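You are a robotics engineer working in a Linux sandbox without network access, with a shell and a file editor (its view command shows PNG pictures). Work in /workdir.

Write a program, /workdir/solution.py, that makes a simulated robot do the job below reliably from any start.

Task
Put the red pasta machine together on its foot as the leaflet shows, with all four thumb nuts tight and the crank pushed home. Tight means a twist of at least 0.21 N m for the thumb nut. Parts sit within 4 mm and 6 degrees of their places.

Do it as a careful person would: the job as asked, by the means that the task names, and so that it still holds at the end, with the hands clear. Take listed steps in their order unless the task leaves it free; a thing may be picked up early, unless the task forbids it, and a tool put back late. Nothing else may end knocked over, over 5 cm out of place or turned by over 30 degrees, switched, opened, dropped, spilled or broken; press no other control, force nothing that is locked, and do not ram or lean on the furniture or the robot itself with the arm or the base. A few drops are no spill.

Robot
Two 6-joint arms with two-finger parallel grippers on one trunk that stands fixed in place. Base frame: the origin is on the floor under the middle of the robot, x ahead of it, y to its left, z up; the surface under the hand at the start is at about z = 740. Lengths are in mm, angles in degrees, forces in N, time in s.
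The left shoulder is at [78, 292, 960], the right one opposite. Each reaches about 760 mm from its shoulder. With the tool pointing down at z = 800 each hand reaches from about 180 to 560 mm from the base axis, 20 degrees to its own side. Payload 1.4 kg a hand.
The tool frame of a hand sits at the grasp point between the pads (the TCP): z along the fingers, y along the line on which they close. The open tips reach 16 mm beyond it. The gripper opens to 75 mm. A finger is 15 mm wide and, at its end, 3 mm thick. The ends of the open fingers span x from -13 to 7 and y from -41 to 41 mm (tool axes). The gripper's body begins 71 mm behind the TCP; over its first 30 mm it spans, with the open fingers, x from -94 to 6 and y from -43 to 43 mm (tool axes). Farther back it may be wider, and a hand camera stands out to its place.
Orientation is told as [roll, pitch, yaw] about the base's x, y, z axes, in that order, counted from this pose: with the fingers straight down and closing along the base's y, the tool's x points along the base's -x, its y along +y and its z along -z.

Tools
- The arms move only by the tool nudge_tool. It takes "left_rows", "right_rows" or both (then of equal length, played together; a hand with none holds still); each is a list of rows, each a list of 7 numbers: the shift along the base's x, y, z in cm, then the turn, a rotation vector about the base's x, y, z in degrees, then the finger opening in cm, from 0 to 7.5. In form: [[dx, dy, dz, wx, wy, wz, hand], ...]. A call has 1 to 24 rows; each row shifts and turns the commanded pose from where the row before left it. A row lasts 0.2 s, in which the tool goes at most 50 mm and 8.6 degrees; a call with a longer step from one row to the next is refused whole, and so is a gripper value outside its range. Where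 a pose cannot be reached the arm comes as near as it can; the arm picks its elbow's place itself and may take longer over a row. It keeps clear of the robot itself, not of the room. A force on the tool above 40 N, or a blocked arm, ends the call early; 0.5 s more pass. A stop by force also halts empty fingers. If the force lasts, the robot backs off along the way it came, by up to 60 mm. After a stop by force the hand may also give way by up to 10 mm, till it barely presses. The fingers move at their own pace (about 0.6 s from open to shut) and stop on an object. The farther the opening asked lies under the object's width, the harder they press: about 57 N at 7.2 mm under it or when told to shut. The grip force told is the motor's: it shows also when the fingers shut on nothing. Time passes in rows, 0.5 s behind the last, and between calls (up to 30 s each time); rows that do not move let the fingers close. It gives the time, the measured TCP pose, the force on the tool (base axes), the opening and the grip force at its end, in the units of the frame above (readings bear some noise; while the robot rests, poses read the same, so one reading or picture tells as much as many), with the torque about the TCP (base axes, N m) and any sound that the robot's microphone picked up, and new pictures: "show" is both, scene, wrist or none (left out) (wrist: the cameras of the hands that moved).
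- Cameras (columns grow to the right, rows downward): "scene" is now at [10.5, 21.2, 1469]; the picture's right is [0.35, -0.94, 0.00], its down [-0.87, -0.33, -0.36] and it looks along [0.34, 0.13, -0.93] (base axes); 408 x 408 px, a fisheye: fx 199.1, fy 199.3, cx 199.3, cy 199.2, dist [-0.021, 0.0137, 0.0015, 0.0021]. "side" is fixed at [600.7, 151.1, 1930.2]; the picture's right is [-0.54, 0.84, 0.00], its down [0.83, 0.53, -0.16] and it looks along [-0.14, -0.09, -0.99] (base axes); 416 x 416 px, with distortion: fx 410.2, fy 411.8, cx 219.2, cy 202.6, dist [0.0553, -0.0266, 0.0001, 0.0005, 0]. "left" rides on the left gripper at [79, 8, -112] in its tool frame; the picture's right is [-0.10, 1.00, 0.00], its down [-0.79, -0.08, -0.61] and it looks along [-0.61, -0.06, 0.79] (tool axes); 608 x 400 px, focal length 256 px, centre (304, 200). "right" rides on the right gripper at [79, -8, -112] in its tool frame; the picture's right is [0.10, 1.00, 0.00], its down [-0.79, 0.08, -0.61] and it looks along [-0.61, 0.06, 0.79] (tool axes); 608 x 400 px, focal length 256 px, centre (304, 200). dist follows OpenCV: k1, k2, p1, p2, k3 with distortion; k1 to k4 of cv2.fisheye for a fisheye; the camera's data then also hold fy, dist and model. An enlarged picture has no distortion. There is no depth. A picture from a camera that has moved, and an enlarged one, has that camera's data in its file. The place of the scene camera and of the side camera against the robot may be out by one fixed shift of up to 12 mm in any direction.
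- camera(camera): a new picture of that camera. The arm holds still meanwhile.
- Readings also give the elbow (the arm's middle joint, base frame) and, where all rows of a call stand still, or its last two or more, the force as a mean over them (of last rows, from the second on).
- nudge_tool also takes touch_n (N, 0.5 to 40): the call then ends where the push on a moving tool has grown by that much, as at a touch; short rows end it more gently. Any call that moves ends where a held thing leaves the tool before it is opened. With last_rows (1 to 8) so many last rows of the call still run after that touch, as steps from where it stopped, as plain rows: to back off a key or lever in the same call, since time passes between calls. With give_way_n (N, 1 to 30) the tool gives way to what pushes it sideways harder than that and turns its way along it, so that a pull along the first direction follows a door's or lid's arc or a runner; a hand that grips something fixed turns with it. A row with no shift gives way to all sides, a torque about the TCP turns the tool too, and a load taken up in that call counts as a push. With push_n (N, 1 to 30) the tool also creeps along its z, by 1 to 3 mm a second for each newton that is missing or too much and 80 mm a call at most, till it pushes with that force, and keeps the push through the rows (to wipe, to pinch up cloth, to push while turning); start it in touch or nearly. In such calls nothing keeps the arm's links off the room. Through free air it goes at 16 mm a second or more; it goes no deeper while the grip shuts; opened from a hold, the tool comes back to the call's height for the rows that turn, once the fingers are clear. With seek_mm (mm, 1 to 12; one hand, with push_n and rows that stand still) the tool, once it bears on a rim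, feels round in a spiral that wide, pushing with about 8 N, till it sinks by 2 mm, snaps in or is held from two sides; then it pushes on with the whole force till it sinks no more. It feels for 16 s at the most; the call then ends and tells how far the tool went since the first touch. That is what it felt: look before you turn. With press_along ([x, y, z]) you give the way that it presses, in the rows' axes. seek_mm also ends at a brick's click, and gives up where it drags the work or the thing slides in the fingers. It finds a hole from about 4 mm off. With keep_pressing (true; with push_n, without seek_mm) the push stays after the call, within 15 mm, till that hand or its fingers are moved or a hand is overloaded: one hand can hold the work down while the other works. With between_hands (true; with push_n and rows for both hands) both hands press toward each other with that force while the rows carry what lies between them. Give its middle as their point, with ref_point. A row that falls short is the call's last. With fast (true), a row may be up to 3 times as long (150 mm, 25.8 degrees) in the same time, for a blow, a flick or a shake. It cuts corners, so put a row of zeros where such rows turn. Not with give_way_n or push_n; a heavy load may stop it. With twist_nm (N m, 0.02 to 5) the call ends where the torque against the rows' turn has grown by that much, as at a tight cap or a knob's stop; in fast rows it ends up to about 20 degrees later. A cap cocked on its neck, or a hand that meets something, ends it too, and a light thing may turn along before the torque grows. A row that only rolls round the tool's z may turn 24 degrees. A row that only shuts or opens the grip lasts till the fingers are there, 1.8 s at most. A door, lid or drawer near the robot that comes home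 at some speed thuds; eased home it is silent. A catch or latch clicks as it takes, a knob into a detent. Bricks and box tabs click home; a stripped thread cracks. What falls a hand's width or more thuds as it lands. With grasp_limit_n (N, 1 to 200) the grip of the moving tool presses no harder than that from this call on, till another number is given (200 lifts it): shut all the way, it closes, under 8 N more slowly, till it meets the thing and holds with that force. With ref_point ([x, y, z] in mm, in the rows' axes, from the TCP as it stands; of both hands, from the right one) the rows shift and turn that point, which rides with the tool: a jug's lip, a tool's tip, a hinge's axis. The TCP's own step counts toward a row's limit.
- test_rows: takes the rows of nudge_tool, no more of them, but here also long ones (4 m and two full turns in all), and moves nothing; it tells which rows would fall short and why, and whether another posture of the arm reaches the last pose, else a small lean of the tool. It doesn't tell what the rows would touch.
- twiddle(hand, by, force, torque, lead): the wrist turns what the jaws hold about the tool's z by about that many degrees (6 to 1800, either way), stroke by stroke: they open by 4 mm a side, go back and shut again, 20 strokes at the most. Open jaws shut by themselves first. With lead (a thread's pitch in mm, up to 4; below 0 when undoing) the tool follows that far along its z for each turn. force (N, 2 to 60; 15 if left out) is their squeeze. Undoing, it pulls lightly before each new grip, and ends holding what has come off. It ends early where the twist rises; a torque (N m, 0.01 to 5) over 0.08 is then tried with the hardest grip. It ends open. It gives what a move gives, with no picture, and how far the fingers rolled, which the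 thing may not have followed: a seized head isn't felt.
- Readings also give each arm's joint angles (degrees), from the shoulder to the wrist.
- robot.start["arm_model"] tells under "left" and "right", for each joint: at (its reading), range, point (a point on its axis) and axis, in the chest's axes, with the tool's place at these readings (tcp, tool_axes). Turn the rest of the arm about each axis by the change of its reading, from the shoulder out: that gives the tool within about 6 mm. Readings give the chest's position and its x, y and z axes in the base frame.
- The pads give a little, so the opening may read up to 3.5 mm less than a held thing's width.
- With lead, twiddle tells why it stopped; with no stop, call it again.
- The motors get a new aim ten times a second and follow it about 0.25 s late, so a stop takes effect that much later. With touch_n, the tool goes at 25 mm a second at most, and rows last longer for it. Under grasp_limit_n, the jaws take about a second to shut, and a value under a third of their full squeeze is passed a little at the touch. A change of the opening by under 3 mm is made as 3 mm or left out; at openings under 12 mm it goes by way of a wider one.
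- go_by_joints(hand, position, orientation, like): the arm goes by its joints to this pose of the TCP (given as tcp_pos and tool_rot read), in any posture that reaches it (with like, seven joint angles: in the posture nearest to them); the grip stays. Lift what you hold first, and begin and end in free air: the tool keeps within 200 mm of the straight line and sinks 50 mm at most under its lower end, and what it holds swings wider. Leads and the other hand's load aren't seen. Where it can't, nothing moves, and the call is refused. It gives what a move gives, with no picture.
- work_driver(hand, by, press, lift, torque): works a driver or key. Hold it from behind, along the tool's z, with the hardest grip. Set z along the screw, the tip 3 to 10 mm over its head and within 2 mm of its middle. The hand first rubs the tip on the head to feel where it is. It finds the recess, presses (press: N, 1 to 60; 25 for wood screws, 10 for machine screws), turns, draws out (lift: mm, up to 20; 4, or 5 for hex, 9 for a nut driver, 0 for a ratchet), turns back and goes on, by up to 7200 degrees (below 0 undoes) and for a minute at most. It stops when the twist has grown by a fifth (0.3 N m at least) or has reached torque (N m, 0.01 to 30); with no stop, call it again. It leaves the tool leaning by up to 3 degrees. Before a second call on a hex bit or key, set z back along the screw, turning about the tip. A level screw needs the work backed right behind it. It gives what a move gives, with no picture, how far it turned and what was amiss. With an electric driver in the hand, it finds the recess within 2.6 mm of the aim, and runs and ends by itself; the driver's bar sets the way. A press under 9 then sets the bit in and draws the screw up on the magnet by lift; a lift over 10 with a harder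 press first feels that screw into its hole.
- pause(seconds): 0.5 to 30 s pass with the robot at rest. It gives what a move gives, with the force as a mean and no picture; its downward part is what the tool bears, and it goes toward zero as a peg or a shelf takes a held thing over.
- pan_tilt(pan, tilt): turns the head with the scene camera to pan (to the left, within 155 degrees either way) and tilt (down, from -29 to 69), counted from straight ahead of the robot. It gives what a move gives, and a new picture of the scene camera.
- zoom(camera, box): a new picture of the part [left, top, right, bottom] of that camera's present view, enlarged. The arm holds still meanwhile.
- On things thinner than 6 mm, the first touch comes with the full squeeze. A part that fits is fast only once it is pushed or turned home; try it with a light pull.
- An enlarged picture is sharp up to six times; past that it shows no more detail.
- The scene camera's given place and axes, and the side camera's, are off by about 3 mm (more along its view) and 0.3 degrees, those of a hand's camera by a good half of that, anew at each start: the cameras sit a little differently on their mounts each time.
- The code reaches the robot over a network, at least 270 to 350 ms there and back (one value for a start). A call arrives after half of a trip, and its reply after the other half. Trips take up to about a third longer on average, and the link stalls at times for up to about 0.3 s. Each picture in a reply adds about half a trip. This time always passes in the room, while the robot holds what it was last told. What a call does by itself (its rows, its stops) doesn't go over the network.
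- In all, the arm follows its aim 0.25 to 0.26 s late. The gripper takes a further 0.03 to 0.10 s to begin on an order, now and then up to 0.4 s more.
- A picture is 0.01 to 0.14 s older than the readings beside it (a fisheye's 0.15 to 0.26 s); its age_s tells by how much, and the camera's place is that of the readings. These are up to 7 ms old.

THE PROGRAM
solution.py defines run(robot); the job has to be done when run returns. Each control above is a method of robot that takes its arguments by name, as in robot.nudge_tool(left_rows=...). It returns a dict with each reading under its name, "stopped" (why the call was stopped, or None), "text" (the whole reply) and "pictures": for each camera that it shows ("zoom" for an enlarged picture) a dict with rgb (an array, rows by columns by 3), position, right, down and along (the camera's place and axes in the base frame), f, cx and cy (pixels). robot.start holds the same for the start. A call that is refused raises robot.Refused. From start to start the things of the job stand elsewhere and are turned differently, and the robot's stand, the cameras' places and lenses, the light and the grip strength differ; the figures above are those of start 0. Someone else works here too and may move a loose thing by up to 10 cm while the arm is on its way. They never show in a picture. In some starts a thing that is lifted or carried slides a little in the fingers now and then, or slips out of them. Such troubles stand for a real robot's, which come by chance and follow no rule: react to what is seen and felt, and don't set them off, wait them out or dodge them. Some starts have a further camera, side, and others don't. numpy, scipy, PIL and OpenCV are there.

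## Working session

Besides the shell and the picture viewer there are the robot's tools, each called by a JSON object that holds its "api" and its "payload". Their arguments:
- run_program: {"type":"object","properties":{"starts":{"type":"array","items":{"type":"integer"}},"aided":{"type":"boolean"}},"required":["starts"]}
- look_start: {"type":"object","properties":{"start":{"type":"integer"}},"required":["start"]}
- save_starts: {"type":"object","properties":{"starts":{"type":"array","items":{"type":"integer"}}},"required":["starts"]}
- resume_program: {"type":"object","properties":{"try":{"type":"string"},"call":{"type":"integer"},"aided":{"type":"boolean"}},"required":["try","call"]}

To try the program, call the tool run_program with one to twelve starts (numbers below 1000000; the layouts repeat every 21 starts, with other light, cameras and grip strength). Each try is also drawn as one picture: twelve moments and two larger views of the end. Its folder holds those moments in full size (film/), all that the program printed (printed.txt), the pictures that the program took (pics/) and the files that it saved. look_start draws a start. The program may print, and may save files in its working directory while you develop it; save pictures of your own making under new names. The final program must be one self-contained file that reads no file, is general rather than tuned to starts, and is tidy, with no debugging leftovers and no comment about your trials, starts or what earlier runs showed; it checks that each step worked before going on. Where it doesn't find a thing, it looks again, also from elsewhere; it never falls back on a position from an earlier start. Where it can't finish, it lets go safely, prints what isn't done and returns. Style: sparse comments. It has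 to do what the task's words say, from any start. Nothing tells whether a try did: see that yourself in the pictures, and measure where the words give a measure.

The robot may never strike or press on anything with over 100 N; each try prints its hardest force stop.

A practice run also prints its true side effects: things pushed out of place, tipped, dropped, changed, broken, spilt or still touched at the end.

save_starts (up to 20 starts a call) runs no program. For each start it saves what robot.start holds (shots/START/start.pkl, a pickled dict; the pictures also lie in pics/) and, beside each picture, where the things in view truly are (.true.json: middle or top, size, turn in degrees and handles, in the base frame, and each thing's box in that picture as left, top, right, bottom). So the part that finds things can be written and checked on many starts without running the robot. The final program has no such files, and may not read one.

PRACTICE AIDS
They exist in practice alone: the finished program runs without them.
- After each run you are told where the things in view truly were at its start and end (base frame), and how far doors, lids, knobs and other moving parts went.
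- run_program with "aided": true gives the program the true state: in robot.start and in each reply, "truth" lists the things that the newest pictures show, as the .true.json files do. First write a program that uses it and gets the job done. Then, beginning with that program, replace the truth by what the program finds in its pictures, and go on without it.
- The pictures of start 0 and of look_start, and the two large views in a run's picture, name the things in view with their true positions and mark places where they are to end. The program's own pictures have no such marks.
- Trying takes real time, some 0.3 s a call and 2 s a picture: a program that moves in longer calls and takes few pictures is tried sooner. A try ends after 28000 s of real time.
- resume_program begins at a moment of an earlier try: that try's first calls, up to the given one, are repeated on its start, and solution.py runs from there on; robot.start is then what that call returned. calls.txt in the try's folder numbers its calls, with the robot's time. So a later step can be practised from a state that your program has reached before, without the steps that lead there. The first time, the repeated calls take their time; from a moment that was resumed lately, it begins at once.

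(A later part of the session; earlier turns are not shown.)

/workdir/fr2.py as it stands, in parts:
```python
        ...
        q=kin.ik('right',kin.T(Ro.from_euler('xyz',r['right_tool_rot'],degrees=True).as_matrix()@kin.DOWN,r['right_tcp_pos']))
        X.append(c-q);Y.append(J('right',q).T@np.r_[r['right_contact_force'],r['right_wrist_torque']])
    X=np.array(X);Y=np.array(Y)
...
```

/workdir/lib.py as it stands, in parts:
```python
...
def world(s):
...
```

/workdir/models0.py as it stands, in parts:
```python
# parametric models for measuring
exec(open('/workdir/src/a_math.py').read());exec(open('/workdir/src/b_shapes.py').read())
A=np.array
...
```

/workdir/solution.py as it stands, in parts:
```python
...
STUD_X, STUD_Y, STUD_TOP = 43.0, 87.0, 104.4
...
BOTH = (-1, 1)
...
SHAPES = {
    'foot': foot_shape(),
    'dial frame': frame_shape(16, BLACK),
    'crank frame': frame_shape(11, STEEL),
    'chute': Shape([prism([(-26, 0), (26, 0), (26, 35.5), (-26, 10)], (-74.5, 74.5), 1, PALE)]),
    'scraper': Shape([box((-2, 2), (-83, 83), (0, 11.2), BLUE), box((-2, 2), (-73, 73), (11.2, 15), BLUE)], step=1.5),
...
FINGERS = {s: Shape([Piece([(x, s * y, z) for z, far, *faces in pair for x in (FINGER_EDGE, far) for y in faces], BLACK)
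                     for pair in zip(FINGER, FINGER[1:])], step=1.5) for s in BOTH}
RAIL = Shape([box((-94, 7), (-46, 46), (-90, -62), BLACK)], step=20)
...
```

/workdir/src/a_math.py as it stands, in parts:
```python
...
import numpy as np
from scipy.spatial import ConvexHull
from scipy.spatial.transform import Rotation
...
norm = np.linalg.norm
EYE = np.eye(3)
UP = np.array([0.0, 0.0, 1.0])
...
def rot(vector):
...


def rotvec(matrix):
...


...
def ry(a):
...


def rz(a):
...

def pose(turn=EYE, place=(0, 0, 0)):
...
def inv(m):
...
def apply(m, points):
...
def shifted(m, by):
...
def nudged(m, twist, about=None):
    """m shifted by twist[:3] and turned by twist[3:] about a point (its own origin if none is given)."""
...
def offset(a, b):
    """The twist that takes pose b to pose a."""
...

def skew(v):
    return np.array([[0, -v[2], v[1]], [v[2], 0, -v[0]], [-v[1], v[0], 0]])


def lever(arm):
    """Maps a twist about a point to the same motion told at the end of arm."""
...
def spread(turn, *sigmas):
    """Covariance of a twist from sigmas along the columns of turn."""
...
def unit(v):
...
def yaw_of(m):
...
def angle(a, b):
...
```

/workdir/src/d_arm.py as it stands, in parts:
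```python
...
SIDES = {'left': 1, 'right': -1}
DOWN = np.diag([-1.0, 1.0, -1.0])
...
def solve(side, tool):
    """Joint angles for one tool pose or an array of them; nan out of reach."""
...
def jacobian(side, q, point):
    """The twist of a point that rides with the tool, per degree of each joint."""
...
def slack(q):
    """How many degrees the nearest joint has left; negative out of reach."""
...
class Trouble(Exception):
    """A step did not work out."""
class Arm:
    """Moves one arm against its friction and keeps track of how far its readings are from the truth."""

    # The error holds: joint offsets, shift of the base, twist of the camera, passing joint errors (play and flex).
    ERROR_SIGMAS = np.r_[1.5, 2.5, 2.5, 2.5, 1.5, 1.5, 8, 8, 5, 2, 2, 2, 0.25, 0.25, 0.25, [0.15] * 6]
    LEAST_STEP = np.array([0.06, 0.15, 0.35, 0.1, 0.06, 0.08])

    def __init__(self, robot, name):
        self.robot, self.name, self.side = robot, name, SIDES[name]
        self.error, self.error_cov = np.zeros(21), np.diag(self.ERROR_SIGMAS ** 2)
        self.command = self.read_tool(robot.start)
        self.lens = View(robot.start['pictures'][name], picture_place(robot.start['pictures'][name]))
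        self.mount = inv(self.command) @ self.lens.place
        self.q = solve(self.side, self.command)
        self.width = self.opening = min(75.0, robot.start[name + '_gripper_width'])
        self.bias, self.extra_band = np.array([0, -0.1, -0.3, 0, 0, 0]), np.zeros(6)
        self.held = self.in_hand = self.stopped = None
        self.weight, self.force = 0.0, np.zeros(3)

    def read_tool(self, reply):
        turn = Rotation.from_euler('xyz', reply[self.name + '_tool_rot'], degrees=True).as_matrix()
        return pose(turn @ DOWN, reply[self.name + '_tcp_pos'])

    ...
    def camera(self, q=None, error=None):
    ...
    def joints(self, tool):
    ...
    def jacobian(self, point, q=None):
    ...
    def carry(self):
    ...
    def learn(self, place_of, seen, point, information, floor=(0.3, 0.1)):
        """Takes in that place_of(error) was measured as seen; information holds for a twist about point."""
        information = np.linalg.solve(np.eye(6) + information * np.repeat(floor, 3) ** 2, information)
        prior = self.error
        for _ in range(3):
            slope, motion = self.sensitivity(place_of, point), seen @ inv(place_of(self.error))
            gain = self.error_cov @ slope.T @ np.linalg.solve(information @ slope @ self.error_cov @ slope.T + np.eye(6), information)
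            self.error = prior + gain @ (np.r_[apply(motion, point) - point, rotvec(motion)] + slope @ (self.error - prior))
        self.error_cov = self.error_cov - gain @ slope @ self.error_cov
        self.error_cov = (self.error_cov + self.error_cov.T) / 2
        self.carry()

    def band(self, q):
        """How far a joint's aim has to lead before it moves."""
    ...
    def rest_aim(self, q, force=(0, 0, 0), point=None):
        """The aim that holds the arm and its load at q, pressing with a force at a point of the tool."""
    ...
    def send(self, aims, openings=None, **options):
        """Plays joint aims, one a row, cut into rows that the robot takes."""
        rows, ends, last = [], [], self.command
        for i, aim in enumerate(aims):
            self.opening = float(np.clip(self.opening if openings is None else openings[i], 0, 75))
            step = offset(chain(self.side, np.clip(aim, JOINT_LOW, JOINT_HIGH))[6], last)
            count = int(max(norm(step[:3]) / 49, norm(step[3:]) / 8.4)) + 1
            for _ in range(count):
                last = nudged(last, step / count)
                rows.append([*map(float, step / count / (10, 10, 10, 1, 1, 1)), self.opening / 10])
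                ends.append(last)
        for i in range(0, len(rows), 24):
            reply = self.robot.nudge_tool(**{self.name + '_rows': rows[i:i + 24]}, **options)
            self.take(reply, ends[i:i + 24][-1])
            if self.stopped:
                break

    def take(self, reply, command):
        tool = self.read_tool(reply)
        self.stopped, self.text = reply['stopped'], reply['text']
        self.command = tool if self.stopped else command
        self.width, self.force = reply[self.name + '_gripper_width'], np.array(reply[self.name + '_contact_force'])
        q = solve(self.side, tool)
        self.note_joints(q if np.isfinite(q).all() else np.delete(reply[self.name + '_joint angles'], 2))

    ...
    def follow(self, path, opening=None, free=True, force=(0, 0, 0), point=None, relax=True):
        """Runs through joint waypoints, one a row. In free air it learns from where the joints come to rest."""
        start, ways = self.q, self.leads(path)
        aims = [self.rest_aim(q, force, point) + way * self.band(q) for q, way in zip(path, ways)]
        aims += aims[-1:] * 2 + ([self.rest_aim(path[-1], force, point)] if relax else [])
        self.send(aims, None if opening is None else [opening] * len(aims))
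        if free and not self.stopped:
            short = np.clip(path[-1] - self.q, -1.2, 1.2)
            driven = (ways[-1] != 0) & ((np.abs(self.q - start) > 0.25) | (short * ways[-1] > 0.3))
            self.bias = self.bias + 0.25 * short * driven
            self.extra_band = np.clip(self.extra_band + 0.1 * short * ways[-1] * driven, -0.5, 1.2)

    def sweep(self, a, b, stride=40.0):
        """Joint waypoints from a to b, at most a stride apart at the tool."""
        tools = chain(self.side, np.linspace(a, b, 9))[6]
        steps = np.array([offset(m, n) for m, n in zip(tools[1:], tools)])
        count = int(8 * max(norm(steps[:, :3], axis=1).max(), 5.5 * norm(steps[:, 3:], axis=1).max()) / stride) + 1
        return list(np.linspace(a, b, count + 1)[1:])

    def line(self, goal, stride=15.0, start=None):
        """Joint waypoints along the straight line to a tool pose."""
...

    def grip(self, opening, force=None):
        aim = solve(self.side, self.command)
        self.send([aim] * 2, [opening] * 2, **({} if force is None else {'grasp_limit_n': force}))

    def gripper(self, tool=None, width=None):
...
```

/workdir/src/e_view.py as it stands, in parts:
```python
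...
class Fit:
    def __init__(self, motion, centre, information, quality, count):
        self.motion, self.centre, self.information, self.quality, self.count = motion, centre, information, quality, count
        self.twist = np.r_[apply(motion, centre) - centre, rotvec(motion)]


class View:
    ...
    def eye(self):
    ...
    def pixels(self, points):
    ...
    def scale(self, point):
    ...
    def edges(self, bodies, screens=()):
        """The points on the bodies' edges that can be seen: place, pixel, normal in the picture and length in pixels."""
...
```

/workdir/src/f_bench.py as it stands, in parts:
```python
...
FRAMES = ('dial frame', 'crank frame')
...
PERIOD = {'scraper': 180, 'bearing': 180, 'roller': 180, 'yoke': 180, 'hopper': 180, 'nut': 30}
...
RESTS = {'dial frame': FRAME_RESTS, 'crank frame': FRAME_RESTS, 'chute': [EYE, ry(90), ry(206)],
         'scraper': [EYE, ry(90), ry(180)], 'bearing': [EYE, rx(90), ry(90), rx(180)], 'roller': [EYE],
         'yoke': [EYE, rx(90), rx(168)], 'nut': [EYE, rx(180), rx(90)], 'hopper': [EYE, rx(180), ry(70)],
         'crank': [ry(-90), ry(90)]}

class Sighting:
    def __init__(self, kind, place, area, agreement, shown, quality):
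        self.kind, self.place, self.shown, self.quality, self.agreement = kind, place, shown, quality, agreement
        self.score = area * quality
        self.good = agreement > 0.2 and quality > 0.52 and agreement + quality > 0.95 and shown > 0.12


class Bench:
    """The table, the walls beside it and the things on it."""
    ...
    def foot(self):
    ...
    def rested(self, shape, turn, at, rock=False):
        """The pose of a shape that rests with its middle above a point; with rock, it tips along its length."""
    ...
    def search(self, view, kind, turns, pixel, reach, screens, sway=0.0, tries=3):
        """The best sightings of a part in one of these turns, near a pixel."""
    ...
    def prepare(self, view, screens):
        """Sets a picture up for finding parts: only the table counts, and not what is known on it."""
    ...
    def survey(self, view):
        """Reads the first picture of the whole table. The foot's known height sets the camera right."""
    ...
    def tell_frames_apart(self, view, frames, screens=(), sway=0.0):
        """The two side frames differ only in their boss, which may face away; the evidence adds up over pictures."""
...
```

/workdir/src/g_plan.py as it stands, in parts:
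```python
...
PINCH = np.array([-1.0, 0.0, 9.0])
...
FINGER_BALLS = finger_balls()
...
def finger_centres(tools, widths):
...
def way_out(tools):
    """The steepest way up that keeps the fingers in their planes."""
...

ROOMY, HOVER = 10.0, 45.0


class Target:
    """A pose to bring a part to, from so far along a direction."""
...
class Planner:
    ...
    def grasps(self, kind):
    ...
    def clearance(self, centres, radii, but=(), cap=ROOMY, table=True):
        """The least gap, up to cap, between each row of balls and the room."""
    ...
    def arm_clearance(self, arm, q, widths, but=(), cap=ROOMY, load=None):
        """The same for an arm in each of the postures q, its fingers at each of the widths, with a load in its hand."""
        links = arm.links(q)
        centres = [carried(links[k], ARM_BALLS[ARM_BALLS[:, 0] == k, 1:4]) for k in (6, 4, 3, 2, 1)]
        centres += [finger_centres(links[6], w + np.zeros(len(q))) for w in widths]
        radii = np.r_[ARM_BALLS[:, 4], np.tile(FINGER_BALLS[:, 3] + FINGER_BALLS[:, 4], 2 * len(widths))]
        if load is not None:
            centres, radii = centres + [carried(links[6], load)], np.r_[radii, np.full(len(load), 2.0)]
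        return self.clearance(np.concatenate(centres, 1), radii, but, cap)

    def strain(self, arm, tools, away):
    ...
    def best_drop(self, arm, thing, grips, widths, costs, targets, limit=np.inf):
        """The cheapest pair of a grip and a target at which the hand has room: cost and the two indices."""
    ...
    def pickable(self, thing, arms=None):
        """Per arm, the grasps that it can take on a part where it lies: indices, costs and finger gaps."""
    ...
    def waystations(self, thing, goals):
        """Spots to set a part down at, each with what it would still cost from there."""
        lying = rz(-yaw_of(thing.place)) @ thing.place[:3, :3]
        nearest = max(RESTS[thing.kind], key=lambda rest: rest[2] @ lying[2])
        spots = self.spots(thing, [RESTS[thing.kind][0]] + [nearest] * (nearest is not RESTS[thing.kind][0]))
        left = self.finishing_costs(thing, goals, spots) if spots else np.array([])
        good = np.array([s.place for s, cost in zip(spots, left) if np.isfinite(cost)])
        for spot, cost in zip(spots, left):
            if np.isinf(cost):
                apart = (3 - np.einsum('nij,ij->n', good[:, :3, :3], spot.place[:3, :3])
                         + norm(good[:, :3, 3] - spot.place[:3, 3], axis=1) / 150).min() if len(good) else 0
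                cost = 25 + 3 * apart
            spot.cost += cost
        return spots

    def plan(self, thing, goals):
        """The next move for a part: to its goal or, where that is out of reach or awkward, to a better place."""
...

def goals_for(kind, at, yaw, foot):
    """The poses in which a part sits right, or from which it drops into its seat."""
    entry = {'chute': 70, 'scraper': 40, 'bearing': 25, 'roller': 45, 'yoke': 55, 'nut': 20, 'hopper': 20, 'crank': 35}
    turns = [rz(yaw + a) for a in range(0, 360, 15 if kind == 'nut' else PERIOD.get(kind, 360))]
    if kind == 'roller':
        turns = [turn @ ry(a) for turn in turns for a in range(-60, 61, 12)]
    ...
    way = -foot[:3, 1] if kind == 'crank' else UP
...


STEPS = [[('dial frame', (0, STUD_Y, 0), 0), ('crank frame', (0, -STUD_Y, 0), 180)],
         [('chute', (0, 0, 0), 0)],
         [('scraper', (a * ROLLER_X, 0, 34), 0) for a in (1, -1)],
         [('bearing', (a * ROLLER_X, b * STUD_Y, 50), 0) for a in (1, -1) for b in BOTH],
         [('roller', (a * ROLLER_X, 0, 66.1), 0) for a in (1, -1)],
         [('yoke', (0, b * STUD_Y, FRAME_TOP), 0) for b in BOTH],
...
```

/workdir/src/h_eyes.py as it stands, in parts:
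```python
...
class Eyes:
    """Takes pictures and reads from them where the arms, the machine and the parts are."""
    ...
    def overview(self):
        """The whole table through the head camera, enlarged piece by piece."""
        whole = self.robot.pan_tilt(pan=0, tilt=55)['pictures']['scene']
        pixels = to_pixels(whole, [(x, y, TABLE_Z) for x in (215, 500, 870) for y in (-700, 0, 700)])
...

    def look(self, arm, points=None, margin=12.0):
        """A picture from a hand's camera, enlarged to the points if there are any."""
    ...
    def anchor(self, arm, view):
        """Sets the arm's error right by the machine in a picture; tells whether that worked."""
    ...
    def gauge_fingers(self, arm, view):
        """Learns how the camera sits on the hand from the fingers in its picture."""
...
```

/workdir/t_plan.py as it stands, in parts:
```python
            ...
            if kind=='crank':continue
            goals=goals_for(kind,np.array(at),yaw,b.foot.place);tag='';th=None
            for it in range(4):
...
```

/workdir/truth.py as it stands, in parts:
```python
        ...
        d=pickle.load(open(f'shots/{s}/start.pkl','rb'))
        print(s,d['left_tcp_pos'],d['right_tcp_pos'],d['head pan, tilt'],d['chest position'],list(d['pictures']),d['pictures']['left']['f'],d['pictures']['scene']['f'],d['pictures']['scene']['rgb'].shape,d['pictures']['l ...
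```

View /workdir/v/a.png

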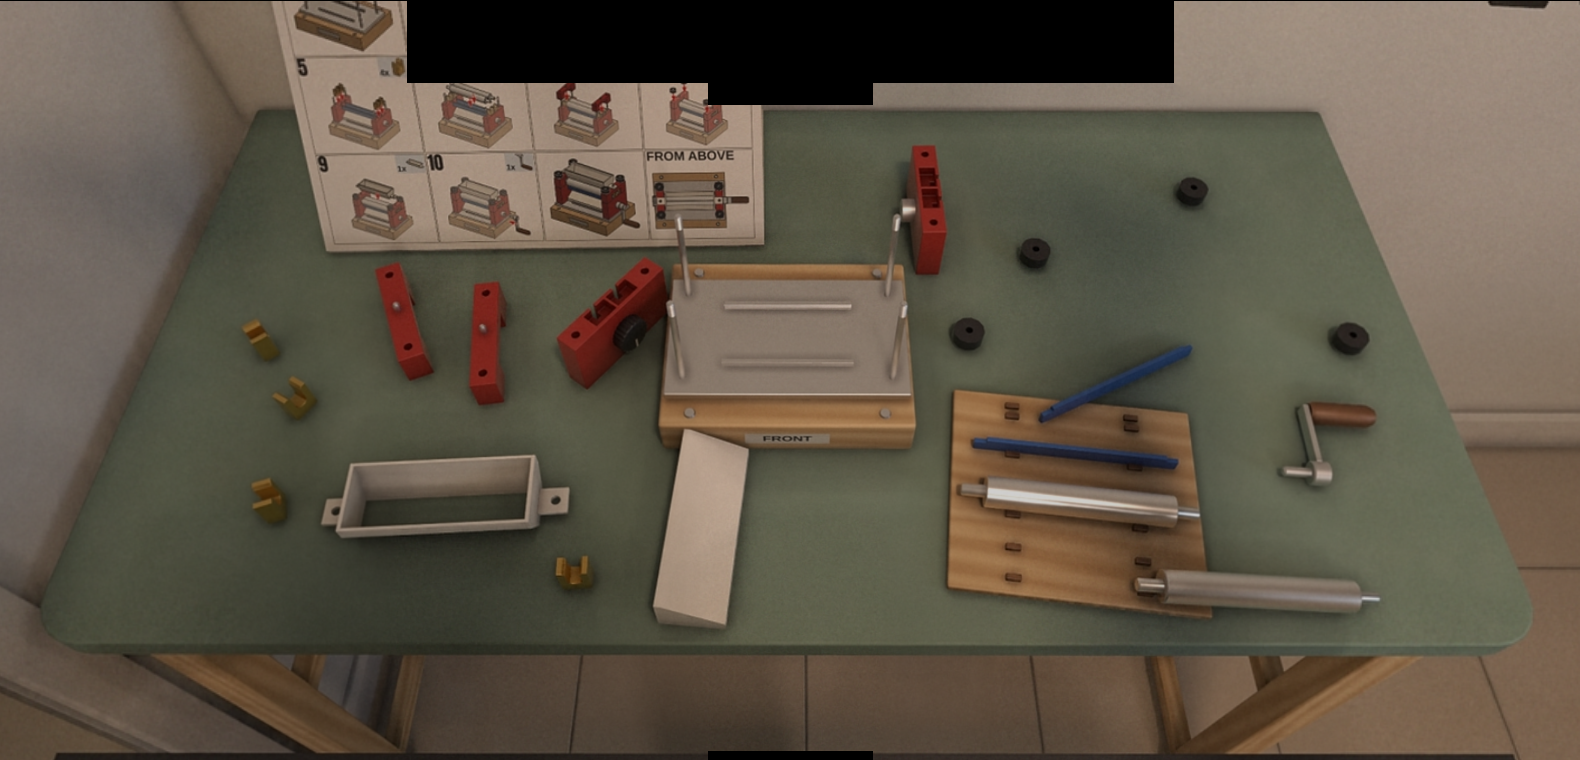

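```bash
cd /workdir; export OMP_NUM_THREADS=1; python - <<'E'
import re
def sub(f,a,b,n=1):
    s=open(f).read(); assert a in s,(f,a); open(f,'w').write(s.replace(a,b,n))
sub('src/a_math.py','from scipy.spatial import ConvexHull','from scipy.sparse.csgraph import dijkstra\nfrom scipy.spatial import ConvexHull')
sub('src/a_math.py','''def skew(v):''','''def twist_at(motion, point):
    return np.r_[apply(motion, point) - point, rotvec(motion)]


def skew(v):''')
sub('src/e_view.py','self.twist = np.r_[apply(motion, centre) - centre, rotvec(motion)]','self.twist = twist_at(motion, centre)')
f='src/d_arm.py'
sub(f,'(np.r_[apply(motion, point) - point, rotvec(motion)] + slope','(twist_at(motion, point) + slope')
sub(f,'''    LEAST_STEP = np.array([0.06, 0.15, 0.35, 0.1, 0.06, 0.08])
''','''    LEAST_STEP = np.array([0.06, 0.15, 0.35, 0.1, 0.06, 0.08])
    STEP_NOISE = np.array([0.08, 0.2, 0.45, 0.14, 0.08, 0.1])
''')
sub(f,'''np.array([0, -0.1, -0.3, 0, 0, 0]), np.zeros(6)
''','''np.array([0, -0.1, -0.3, 0, 0, 0]), np.zeros(6)
        self.pulse_leads = {way: np.zeros(6) for way in BOTH}
''')
sub(f,'''            if self.stopped:
                break
''','''            if self.stopped:
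                raise Trouble(self.stopped)
''')
sub(f,"if free and not self.stopped:","if free:")
sub(f,'''    def sweep(self, a, b''','''    def pulse(self, step, free=True):
        """Steps some joints a little, while their friction holds the others."""
        start, way = self.q, np.sign(step)
        rest = self.rest_aim(start + step)
        self.send([rest + way * self.band(start) + sum((way == w) * self.pulse_leads[w] for w in BOTH)] * 3 + [rest])
        short = np.clip(start + step - self.q, -1, 1) + 0.15 * way * (np.abs(self.q - start) < 0.05)
        log('     pulse', step, 'got', self.q - start)  # DEBUG
        for w in BOTH if free else ():
            self.pulse_leads[w] = np.clip(self.pulse_leads[w] + 0.75 * short * (way == w), -1.5, 1.5)

    def correction(self, goal, point, weights, later=()):
        """The joint steps that best take the tool to a goal at a point, and the weighted miss without them.

        The joints named in later make their step afterwards, till the tool is there."""
        miss, slope = weights @ twist_at(goal @ inv(self.tool()), point), weights @ self.jacobian(point)
        noise, options = norm(slope, axis=0) * self.STEP_NOISE, []
        noise[list(later)] = 0
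        for used in itertools.product(*[(True,) if j in later else (False, True) for j in range(6)]):
            used = np.array(used)
            part = slope * used
            step = np.linalg.solve(part.T @ part + np.diag(0.05 * noise ** 2 + 1e-6), part.T @ miss)
            options.append((np.hypot(norm(miss - part @ step), norm(noise[used] * np.hypot(1, step[used] / 2))), step * used))
        return min(options, key=lambda o: o[0])[1], options[0][0]

    def trim(self, goal, point, weights, pulses=3):
        for _ in range(pulses):
            step, miss = self.correction(goal, point, weights)
            if miss < 1 or not step.any():
                break
            self.pulse(step)

    def sweep(self, a, b''')
sub(f,'''    def grip(self, opening, force=None):
        aim = solve(self.side, self.command)
        self.send([aim] * 2''','''    def grip(self, opening, force=None):
        self.send([self.rest_aim(self.q)] * 2''')
f='src/g_plan.py'
sub(f,'''        return self.clearance(np.concatenate(centres, 1), radii, but, cap)
''','''        centres = np.concatenate(centres, 1)
        return np.minimum(self.clearance(centres, radii, but, cap), (centres[..., 1] * arm.side - radii).min(1) + OTHER_ARM)

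    def route(self, arm, goal, opening):
        """The corners of a way through joint space that keeps clear of the room."""
        held = [arm.held] if arm.held else []
        load = apply(arm.in_hand, arm.held.shape.at[::len(arm.held.shape.at) // 90]) if held else None
        widths, nodes = {arm.width, max(opening, arm.width)}, [arm.q, goal]
        for q in nodes[:2]:
            tool = arm.tool(q)
            back = unit((arm.tool(PARK)[:3, 3] - tool[:3, 3]) * (1, 1, 0))
            options = [arm.joints(shifted(tool, up * UP + pull * back)) for up, pull in ((45, 0), (100, 15), (160, 70))]
            options += [q - (0, a, 0, 0, 0, 0) for a in (7, 18)] + [np.r_[q[0], PARK[1:k], q[k:]] for k in (4, 6)]
            nodes += [option for option in options if slack(option) > 2]
        nodes = np.array(nodes + [PARK])
        ends = arm.tool(nodes[:2])[:, :3, 3]
        rooms = self.arm_clearance(arm, nodes[:2], widths, held, 28, load)
        costs = norm((nodes[:, None] - nodes) * (8, 8, 7, 6, 5, 5), axis=2) / 40 + 3
        checked = set()
        while True:
            before, way = dijkstra(costs, indices=1, return_predecessors=True)[1], [0]
            while way[-1] != 1:
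                way.append(before[way[-1]])
            fresh = {tuple(sorted(edge)) for edge in zip(way, way[1:])} - checked
            if not fresh:
                return nodes[way[1:]]
            for a, b in fresh:
                path = np.array(arm.sweep(nodes[a], nodes[b], 14))
                away = norm(arm.tool(path)[:, None, :3, 3] - ends, axis=2)
                lack = (rooms - 2 + 0.25 * away).min(1).clip(None, 28) - self.arm_clearance(arm, path, widths, held, 28, load)
                costs[a, b] = costs[b, a] = costs[a, b] + 3 * lack.max().clip(0)
            checked |= fresh
''')
sub(f,'ROOMY, HOVER = 10.0, 45.0\n','''ROOMY, HOVER, OTHER_ARM = 10.0, 45.0, 265.0
PARK = np.array([-8.0, -25, 108, 75, 90, 0])
ALOFT = np.array([-6.0, -25, 100, 25, 90, 0])
''')
s=open(f).read(); i=s.index("def goals_for"); j=s.index("STEPS = ")
s=s[:i]+'''# Per part: how far from its seat it meets the first narrow place, and how closely it has to be aimed there.
GATES = {'dial frame': (104.4, (1.2, 1.1, 1, 1.5, 1.5, 1.3)), 'crank frame': (104.4, (1.2, 1.1, 1, 1.5, 1.5, 1.3)),
         'chute': (62, (2, 0.7, 1, 2, 3, 0.9)), 'scraper': (28, (0.35, 1, 1, 1.5, 2.5, 0.25)),
         'bearing': (12, (0.35, 0.35, 1, 2.5, 2.5, 1.3)), 'roller': (18, (1, 0.9, 1, 1.5, 8, 0.6)),
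         'yoke': (42.4, (1.2, 1.1, 1, 2, 2, 1.3)), 'nut': (10.4, (0.8, 0.8, 1, 3, 3, 20)),
         'hopper': (9, (1, 1, 1, 1.5, 3, 0.7)), 'crank': (21.4, (1, 1, 1, 2, 10, 2))}


def goals_for(kind, seat):
    """The poses in which a part sits right, or from which it drops into its seat."""
    turns = [rz(a) for a in range(0, 360, 15 if kind == 'nut' else PERIOD.get(kind, 360))]
    if kind == 'roller':
        turns = [turn @ ry(a) for turn in turns for a in range(-60, 61, 12)]
    drops = {'chute': (0, 2, 4), 'roller': (0, 6, 12)}.get(kind, (0,))
    way = -seat[:3, 1] if kind == 'crank' else UP
    return [Target(seat @ pose(turn, drop * UP), drop / 3, GATES[kind][0] + 14 - drop, way, True)
            for turn in turns for drop in drops]


'''+s[j:]
open(f,'w').write(s)
sub('t_plan.py','goals_for(kind,np.array(at),yaw,b.foot.place)','goals_for(kind,b.foot.place@pose(rz(yaw),at))')
sub(f,'''        lying = rz(-yaw_of(thing.place)) @ thing.place[:3, :3]
        nearest = max(RESTS[thing.kind], key=lambda rest: rest[2] @ lying[2])
''','''        nearest = nearest_rest(thing)
''')
sub('src/f_bench.py','''class Sighting:''','''def nearest_rest(thing):
    return max(RESTS[thing.kind], key=lambda rest: rest[2] @ thing.place[2, :3])


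def levelled(thing):
    """The turn of a part that lies flat about as this one does."""
    rest = nearest_rest(thing)
    return rz(yaw_of(thing.place[:3, :3] @ rest.T)) @ rest


class Sighting:''')
E
cat >> src/h_eyes.py <<'E'

    def spot(self, arm, thing):
        """Finds a loose part afresh close to where it was; tells whether it is there."""
        view = self.look(arm, apply(thing.place, thing.shape.corners), 22)
        screens = self.bench.bodies([thing]) + arm.gripper()
        self.bench.prepare(view, screens)
        turns = [rz(a) @ levelled(thing) for a in (-8, -4, 0, 4, 8)]
        seen = self.bench.search(view, thing.kind, turns, view.pixels(thing.middle()), 18, screens, 3.0)
        self.note_sighting(view, thing, seen, screens)  # DEBUG
        if not seen or not seen[0].good:
            return False
        thing.place = seen[0].place
        if thing.kind in FRAMES:
            self.bench.tell_frames_apart(view, [thing], arm.gripper(), 3.0)
        return True

    def gauge_load(self, arm, view, slip=1.0):
        """Measures how the part sits in the hand; tells whether it was seen there."""
        thing, tool = arm.held, view.place @ inv(arm.camera()) @ arm.tool()
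        body, screens = (thing.shape, tool @ arm.in_hand), arm.gripper(tool) + self.bench.bodies([thing])
        arm_of = lever(apply(body[1], thing.shape.middle) - apply(tool, PINCH))
        doubt = arm_of @ spread(tool, 2.5 * slip, 1.2, 2.5 * slip, 1.5, 4 * slip, 1.5) @ arm_of.T
        first = int(np.clip(3 * slip * view.scale(tool[:3, 3]), 6, 18))
        fit = view.fit([body], doubt, screens, reaches=(first, first * 2 // 3, 5, 4))
        self.note(view, 'load', fit, [body], screens)  # DEBUG
        if fit.quality < 0.4:
            return False
        arm.in_hand = inv(arm.tool()) @ fit.motion @ body[1]
        arm.carry()
        return True

    def check_seat(self, arm, thing, seat):
        """Looks at a part that has been let go; tells whether it sits as it should."""
        view = self.look(arm, apply(seat, thing.shape.corners), 40)
        self.anchor(arm, view)
        screens = self.bench.bodies([thing]) + arm.gripper()
        fit = view.fit([(thing.shape, seat)], spread(EYE, 1, 1, 1.5, 1, 1, 1), screens, reaches=(9, 6, 4))
        self.note(view, 'seat', fit, [(thing.shape, seat)], screens)  # DEBUG
        thing.place = fit.motion @ seat
        return fit.quality > 0.4 and norm(fit.twist[:3]) < 3 and norm(fit.twist[3:]) < 4
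E
cat > src/i_hands.py <<'E'


# ---------------------------------------------------------------- handling

WEIGHTS = {'dial frame': 1.0, 'crank frame': 1.0, 'chute': 0.8, 'scraper': 0.1, 'bearing': 0.2, 'roller': 1.2,
           'yoke': 0.5, 'nut': 0.1, 'hopper': 0.5, 'crank': 0.5}


class Hands:
    """Fetches parts, carries them and sets them down or in."""

    def __init__(self, arms, bench, eyes, planner):
        self.arms, self.bench, self.eyes, self.planner = arms, bench, eyes, planner
        self.gauged = set()

    def travel(self, arm, goal, opening=None):
        if slack(goal) < 0:
            raise Trouble('out of reach')
        for other in self.arms:
            if other is not arm and np.abs(other.q - PARK).max() > 12 < np.abs(other.q - ALOFT).max():
                self.travel(other, PARK)
        opening = arm.opening if opening is None else opening
        path = [arm.q]
        for corner in self.planner.route(arm, goal, opening):
            path += arm.sweep(path[-1], corner, 30 if arm.held else 42)
            path[-1:] = [(path[-2] + 3 * corner) / 4, corner]
        arm.follow(path[1:], opening)
        arm.pulse_leads = {way: lead / 2 for way, lead in arm.pulse_leads.items()}
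        log('  travel', arm.name, len(path), 'rows; miss', arm.q - goal, arm.tool()[:3, 3] - arm.tool(goal)[:3, 3], 'bias', arm.bias)  # DEBUG

    def gauge(self, arm):
        """Learns an arm's errors from pictures of its fingers and of the foot."""
        if arm in self.gauged:
            return
        s, middle = arm.side, self.bench.foot.place[:3, 3]
        for k, (at, lean, yaw) in enumerate((((-115, 120, 192), 10, 10), ((-85, 90, 182), 25, -70), ((-65, 60, 192), 30, 60))):
            tool = pose(rz(-35 * s) @ ry(-lean) @ rz(yaw * s) @ DOWN, middle + np.array(at) * (1, s, 1))
            self.travel(arm, arm.joints(tool), 75)
            if k == 0:
                self.eyes.gauge_fingers(arm, self.eyes.look(arm, apply(arm.tool(), [(0, -42, 16), (0, 42, 16), (0, 0, -30)]), 8))
            self.eyes.anchor(arm, self.eyes.look(arm))
        self.gauged.add(arm)

    def pick(self, thing, move):
        """Pinches a part as planned and lifts it."""
        arm, opening = move.arm, np.clip(move.width + 2 * move.gap, 12, 75)
        self.gauge(arm)
        tool = thing.place @ move.grip
        self.travel(arm, arm.joints(shifted(tool, HOVER * way_out(tool))), opening)
        kind, was = thing.kind, thing.place
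        if not self.eyes.spot(arm, thing):
            raise Lost(thing)
        if thing.kind != kind or norm(offset(thing.place, was)[3:]) > 25:
            raise Trouble(f'the {kind} is not as it seemed')
        for height, tolerance in ((14, (2.5, 0.4 * move.gap, 3, 3, 4, 3)), (0, (1.5, 0.4 * move.gap, 1.3, 3, 4, 3))):
            tool = thing.place @ move.grip
            goal = shifted(tool, height * way_out(tool))
            arm.follow(arm.line(goal, 10))
            if height:
                self.eyes.spot(arm, thing)
                tool = thing.place @ move.grip
                goal = shifted(tool, height * way_out(tool))
            arm.trim(goal, apply(goal, PINCH), np.kron(np.eye(2), goal[:3, :3].T) / np.c_[list(tolerance)], 2)
            log('   at', height, 'miss in tool', np.kron(np.eye(2), goal[:3, :3].T) @ offset(arm.tool(), goal))  # DEBUG
        arm.grip(0)
        log('   width', arm.width, 'of', move.width)  # DEBUG
        if not move.rough and not -5 < arm.width - move.width < 3:
            thing.failures.append((arm, move.grip))
            self.let_go(arm, opening)
            raise Trouble(f'missed the {thing.kind}')
        grip = inv(thing.place) @ arm.tool()
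        slid = move.grip[:3, 1] @ (apply(move.grip, PINCH) - apply(grip, PINCH))
        squared = rot(np.degrees(np.cross(grip[:3, 1], move.grip[:3, 1])))
        grip = nudged(grip, np.r_[slid * move.grip[:3, 1], rotvec(squared)], apply(grip, PINCH))
        arm.held, arm.in_hand, arm.weight = thing, inv(grip), WEIGHTS[thing.kind]
        arm.follow(arm.line(shifted(arm.tool(), HOVER * way_out(arm.tool())), 12))
        if not self.eyes.gauge_load(arm, self.eyes.look(arm, apply(thing.place, thing.shape.corners), 12), 1.5):
            raise Trouble(f'the {thing.kind} is not seen in the hand')

    def let_go(self, arm, opening, height=HOVER):
        """Opens the hand and draws it back."""
        arm.held, arm.weight = None, 0.0
        arm.grip(opening)
        tool = arm.tool()
        for way in (way_out(tool), unit(way_out(tool) - tool[:3, 2]), -tool[:3, 2]):
            goal = shifted(tool, height * way)
            if slack(arm.joints(goal)) > 0:
                break
        arm.follow(arm.line(goal, 10))

    def release_opening(self, arm):
        """How wide the fingers have room to open."""
        for gap in (9, 6, 4):
            width = np.clip(arm.width + 2 * gap + 2, 12, 75)
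            tips = finger_centres(arm.tool()[None], np.array([width]))
            if self.planner.clearance(tips, np.tile(FINGER_BALLS[:, 3], 2), [arm.held], 3, False)[0] > 1:
                break
        return width

    def holding(self, arm, place):
        return place @ inv(arm.in_hand)

    def set_down(self, arm, target):
        thing = arm.held
        self.travel(arm, arm.joints(self.holding(arm, shifted(target.place, target.entry * UP))))
        self.eyes.gauge_load(arm, self.eyes.look(arm, apply(thing.place, thing.shape.corners), 12))
        arm.follow(arm.line(self.holding(arm, shifted(target.place, 4 * UP)), 10))
        arm.follow(arm.line(self.holding(arm, shifted(target.place, -5 * UP)), 3), free=False, force=-1.0 * UP)
        log('   set down at', offset(thing.place, target.place))  # DEBUG
        self.let_go(arm, self.release_opening(arm))
        thing.place = self.bench.rested(thing.shape, levelled(thing), thing.middle())
        thing.moves, thing.failures = thing.moves + 1, []

    def watch(self, arm, target, margin):
        """Sets the arm's error and the part's place in the hand right, by a picture of the part and its seat."""
        thing = arm.held
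        gate = shifted(target.place, (target.entry - 18) * target.way)
        view = self.eyes.look(arm, np.vstack([apply(p, thing.shape.corners) for p in (thing.place, gate)]), margin)
        anchored = self.eyes.anchor(arm, view)
        if not self.eyes.gauge_load(arm, view):
            raise Trouble(f'the {thing.kind} is not seen in the hand')
        return anchored

    def aim(self, arm, target, gate):
        """Lines the part up so that the shoulder alone can take it through the gate; gives that step."""
        weights = np.diag(1 / np.array(GATES[arm.held.kind][1]))
        for _ in range(4):
            self.watch(arm, target, 22)
            for pulses in range(4):
                step, miss = arm.correction(self.holding(arm, gate), gate[:3, 3], weights, later=[1])
                down, step[1] = step[1], 0 if 0.2 < step[1] < 1.3 else step[1] - 0.7
                log('    aim', offset(arm.held.place, gate), 'miss %.1f down %.2f' % (miss, down))  # DEBUG
                if pulses == 3 or miss < 1 and not step[1] or not step.any():
                    break
                arm.pulse(step)
            if not pulses:
                break
        return down

    def depth(self, arm, target):
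        """How far the part still is from its target."""
        return (arm.held.place[:3, 3] - target.place[:3, 3]) @ target.way

    def insert(self, arm, target):
        """Takes the part in the hand through its gate and down to its seat."""
        thing, lift = arm.held, target.entry - 14
        gate = shifted(target.place, lift * target.way)
        self.travel(arm, arm.joints(self.holding(arm, shifted(target.place, target.entry * target.way))))
        self.watch(arm, target, 200)
        for attempt in range(6):
            arm.follow(arm.line(self.holding(arm, shifted(gate, 5.5 * target.way)), 6), free=not attempt)
            down = self.aim(arm, target, gate)
            arm.pulse(np.array([0, down + 0.7, 0, 0, 0, 0]), free=False)
            log('   gate: at', offset(thing.place, gate))  # DEBUG
            if self.depth(arm, target) > lift - 3:
                arm.follow(arm.line(shifted(arm.tool(), -3 * target.way), 3), free=False, force=-2.5 * target.way)
                log('   pressed: at', offset(thing.place, gate))  # DEBUG
            if self.depth(arm, target) < lift - 3:
                for force in (1.5, 5):
                    arm.follow(arm.line(self.holding(arm, shifted(target.place, -2 * target.way)), 8), free=False, force=-force * target.way)
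                    log('   seat: at', offset(thing.place, target.place), arm.force)  # DEBUG
                    if self.depth(arm, target) < 1.5:
                        return
        raise Trouble(f'the {thing.kind} does not go in')


class Lost(Trouble):
    """A part is not where it was."""

    def __init__(self, thing):
        super().__init__(f'the {thing.kind} is gone')
        self.thing = thing
E
cat > src/j_job.py <<'E'


# ---------------------------------------------------------------- the job

class Job:
    def __init__(self, robot):
        self.bench, self.arms = Bench(), [Arm(robot, name) for name in SIDES]
        self.eyes, self.planner = Eyes(robot, self.bench), Planner(self.bench, self.arms)
        self.hands = Hands(self.arms, self.bench, self.eyes, self.planner)
        self.to_do = [slot for step in STEPS for slot in step]

    def begin(self):
        for arm in self.arms:
            lifted = np.r_[0.7 * arm.q[0], PARK[1:]]
            arm.follow(arm.sweep(arm.q, lifted) + arm.sweep(lifted, ALOFT))
        self.bench.survey(self.eyes.overview())

    def seat(self, kind, at, yaw):
        """Where a part belongs; the frames have play on their studs, and what goes into them follows."""
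        seat = self.bench.foot.place @ pose(rz(yaw), at)
        if kind in ('scraper', 'bearing', 'roller'):
            ends = [apply(t.place, (at[0] * np.sign(t.place[0, 0]), 0, 0)) for name in FRAMES
                    for t in self.bench.things if t.kind == name]
            seat[:2, 3] = (np.mean(ends, 0) + (ends[0] - ends[1]) * at[1] / STUD_Y / 2)[:2]
            if kind != 'bearing':
                seat[:3, :3] = rz(np.degrees(np.arctan2(*(ends[0] - ends[1])[:2] * (-1, 1))))
        return seat

    def mount(self, kind, at, yaw):
        """One go at bringing a part of this kind to its seat or nearer to it; tells whether it is seated."""
        goals = goals_for(kind, self.seat(kind, at, yaw))
        plans = [(self.planner.plan(t, goals), t) for t in self.bench.things if t.kind == kind and not t.fitted]
        plans = [plan for plan in plans if plan[0]]
        if not plans:
            raise Trouble(f'no {kind} can be reached')
        move, thing = min(plans, key=lambda plan: plan[0].cost)
        arm = move.arm
        log('== %s %s from' % (kind, arm.name), thing.middle(), 'to', move.target.place[:3, 3], 'cost %.1f final %d rough %d gap %d' % (move.cost, move.target.final, move.rough, move.gap), 'lean', lean(thing.place @ move.grip), lean(move.target.place @ move.grip), 'pinch', apply(move.grip, PINCH), move.grip[:3, 1])  # DEBUG
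        self.hands.pick(thing, move)
        grip = inv(arm.in_hand)[None], np.array([arm.width + 2]), np.zeros(1)
        index = self.planner.best_drop(arm, thing, *grip, goals)[2] if move.target.final else None
        if index is None:
            spots = [move.target] * (not move.target.final) or self.planner.waystations(thing, goals)
            index = self.planner.best_drop(arm, thing, *grip, spots)[2]
            self.hands.set_down(arm, spots[index or 0])
            return False
        target = goals[index]
        self.hands.insert(arm, target)
        if kind in ('nut', 'crank'): raise Done()  # DEBUG
        self.hands.let_go(arm, self.hands.release_opening(arm))
        seat = target.place.copy()
        seat[2, 3] = self.seat(kind, at, yaw)[2, 3]
        thing.fitted = self.eyes.check_seat(arm, thing, seat)
        if not thing.fitted:
            raise Trouble(f'the {kind} does not sit right')
        return True

    def work(self):
        while self.to_do:
            self.checkpoint()  # DEBUG
            if self.mount(*self.to_do[0]):
                self.to_do.pop(0)
E
cat > dev.py <<'E'


# ---- development harness (not part of the final program)
import os, pickle, time, traceback, json
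np.set_printoptions(precision=2, suppress=True, linewidth=220)
LOG = open('log.txt', 'w')
CLOCK = {'t': 0.0, 'n': 0, 'pic': 0}
def log(*a): print('%4d %5.0f' % (CLOCK['n'], CLOCK['t']), *a, file=LOG, flush=True)
def lean(T): return round(angle(T[:3, 2], -UP))
class Done(Exception): pass
class Counted:
    def __init__(self, robot): self._r, self.start, self.Refused = robot, robot.start, robot.Refused
    def __getattr__(self, name):
        def call(**k):
            try: r = getattr(self._r, name)(**k)
            except self.Refused as e: log('REFUSED', name, e); raise
            CLOCK['n'] += 1; CLOCK['t'] = r.get('time_s', CLOCK['t'])
            odd = [l for l in r['text'].split('\n') if l.split(':')[0] not in KEYS] if name != 'zoom' else []
            if r.get('stopped') or (odd and name not in ('pan_tilt',)): log('  TEXT', r.get('stopped'), odd)
            if 'truth' in r: CLOCK['truth'] = r['truth']
            return r
        return call
KEYS = {h + '_' + k for h in SIDES for k in ('tcp_pos', 'tool_rot', 'contact_force', 'wrist_torque', 'gripper_width', 'grip_force', 'joint angles', 'elbow')} | {'time_s', 'chest position', 'chest axes', 'head pan, tilt', ''}
def overlay(view, tag, sets, screens):
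    os.makedirs('n', exist_ok=True); im = view.rgb[:, :, ::-1].copy()
    for bodies, col in sets:
        for p in view.edges(bodies, screens)[1]: cv2.circle(im, tuple((p * 8).astype(int)), 6, col, -1, cv2.LINE_AA, 3)
    CLOCK['pic'] += 1; cv2.putText(im, '%d %s' % (CLOCK['n'], tag), (3, 14), 0, 0.5, (0, 255, 255), 1); cv2.imwrite('n/%04d_%s.jpg' % (CLOCK['n'], tag), im)
def dump(view, tag, **k):
    os.makedirs('n', exist_ok=True)
    save('n/%04d_%s.pk' % (CLOCK['n'], tag), dict(jpg=cv2.imencode('.png', view.rgb)[1] if False else None, f=view.f, centre=view.centre, place=view.place, **k))
def note(self, view, tag, fit, bodies, screens):
    log('    ', tag, fit.twist, 'q %.2f n %d' % (fit.quality, fit.count))
    overlay(view, tag, [([(s, fit.motion @ p) for s, p in bodies], (255, 255, 0))], screens)
    dump(view, tag, bodies=bodies, screens=screens, motion=fit.motion)
def note_sighting(self, view, thing, seen, screens):
    log('     spot', [(offset(s.place, thing.place), 'agree %.2f q %.2f shown %.2f' % (s.agreement, s.quality, s.shown)) for s in seen[:1]])
    overlay(view, 'spot', [([(thing.shape, s.place)], (255, 255, 0)) for s in seen[:1]] or [([thing.body()], (0, 0, 255))], screens)
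    dump(view, 'spot', bodies=[thing.body()], screens=screens, motion=seen[0].place @ inv(thing.place) if seen else np.eye(4))
Eyes.note, Eyes.note_sighting = note, note_sighting
def named():
    d = {('shape', k): v for k, v in SHAPES.items()}; d.update({('finger', k): v for k, v in FINGERS.items()}); d['rail', 0] = RAIL
    d.update({('class', k): v for k, v in globals().items() if isinstance(v, type) and v.__module__ == Job.__module__}); return d
def save(path, what):
    ids = {id(v): k for k, v in named().items()}
    class P(pickle.Pickler):
        def persistent_id(s, o): return ('robot', 0) if isinstance(o, Counted) else ('none', 0) if isinstance(o, Sighting) else ('dict', 0) if isinstance(o, dict) and any(isinstance(v, Grasps) for v in o.values()) else ids.get(id(o))
    with open(path, 'wb') as f: P(f).dump(what)
def restore(path, robot=None):
    d = named(); d['robot', 0] = robot; d['none', 0] = None; d['dict', 0] = {}
    class U(pickle.Unpickler):
        def persistent_load(s, k): return d[k]
    return U(open(path, 'rb')).load()
def checkpoint(self):
    save('ck_%04d.pk' % CLOCK['n'], self); log('CHECKPOINT', len(self.to_do))
    if len(self.to_do) <= SETUP.get('until', -1): raise Done()
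Job.checkpoint = checkpoint
SETUP = json.load(open('/workdir/setup.json')) if os.path.exists('/workdir/setup.json') else {}
def run(robot):
    robot = Counted(robot); t0 = time.time()
    try:
        if robot.start['time_s'] > 0:
            CLOCK['n'] = SETUP['call']; CLOCK['t'] = robot.start['time_s']
            job = restore('/workdir/runs/%s/ck_%04d.pk' % (SETUP['try'], SETUP['call']), robot)
            for a in job.arms: log('resumed', a.name, solve(a.side, a.read_tool(robot.start)) - a.q)
        else:
            job = Job(robot); job.begin()
        (globals()[SETUP['call_fn']] if SETUP.get('call_fn') else Job.work)(job)
    except Done: log('DONE')
    except Exception: log(traceback.format_exc()); print(traceback.format_exc()[-300:])
    try: job.checkpoint()
    except Exception: pass
    print('left', len(job.to_do), 'calls', CLOCK['n'], 'sim', round(CLOCK['t']), 'real', round(time.time() - t0))
E
cat > mk.sh <<'E'
#!/bin/bash
# usage: mk.sh '{"until":10}' [extra.py]
cd /workdir; echo "${1:-{\}}" > setup.json; cat src/*.py dev.py $2 > solution.py; python -c "import ast;ast.parse(open('solution.py').read())"; python -m pyflakes solution.py 2>/dev/null | grep -v 'redefinition\|imported but' | head
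E
chmod +x mk.sh; ./mk.sh '{"until":14}'; cat setup.json; cat > t.py <<'E'
from lib import *
b,P=world(1);a=P.arms[0];a.q=ALOFT
print(a.tool(PARK)[:3,3], a.arm_clearance if 0 else '')
for th in b.things[:8]:
    o=P.pickable(th,[a])
    if not o: continue
    T=th.place@P.grasps(th.kind).tools[o[a][0][0]];q=a.joints(shifted(T,45*way_out(T)));t0=time.time();r=P.route(a,q,40);print(th.kind,len(r),round(time.time()-t0,2));a.q=q
E
python t.py
```

```text
{"until":14}
[ 251.63  326.93 1049.39] 
dial frame 1 0.01
yoke 2 0.02
yoke 2 0.01
bearing 2 0.01
bearing 2 0.01
bearing 1 0.0
bearing 1 0.0
```

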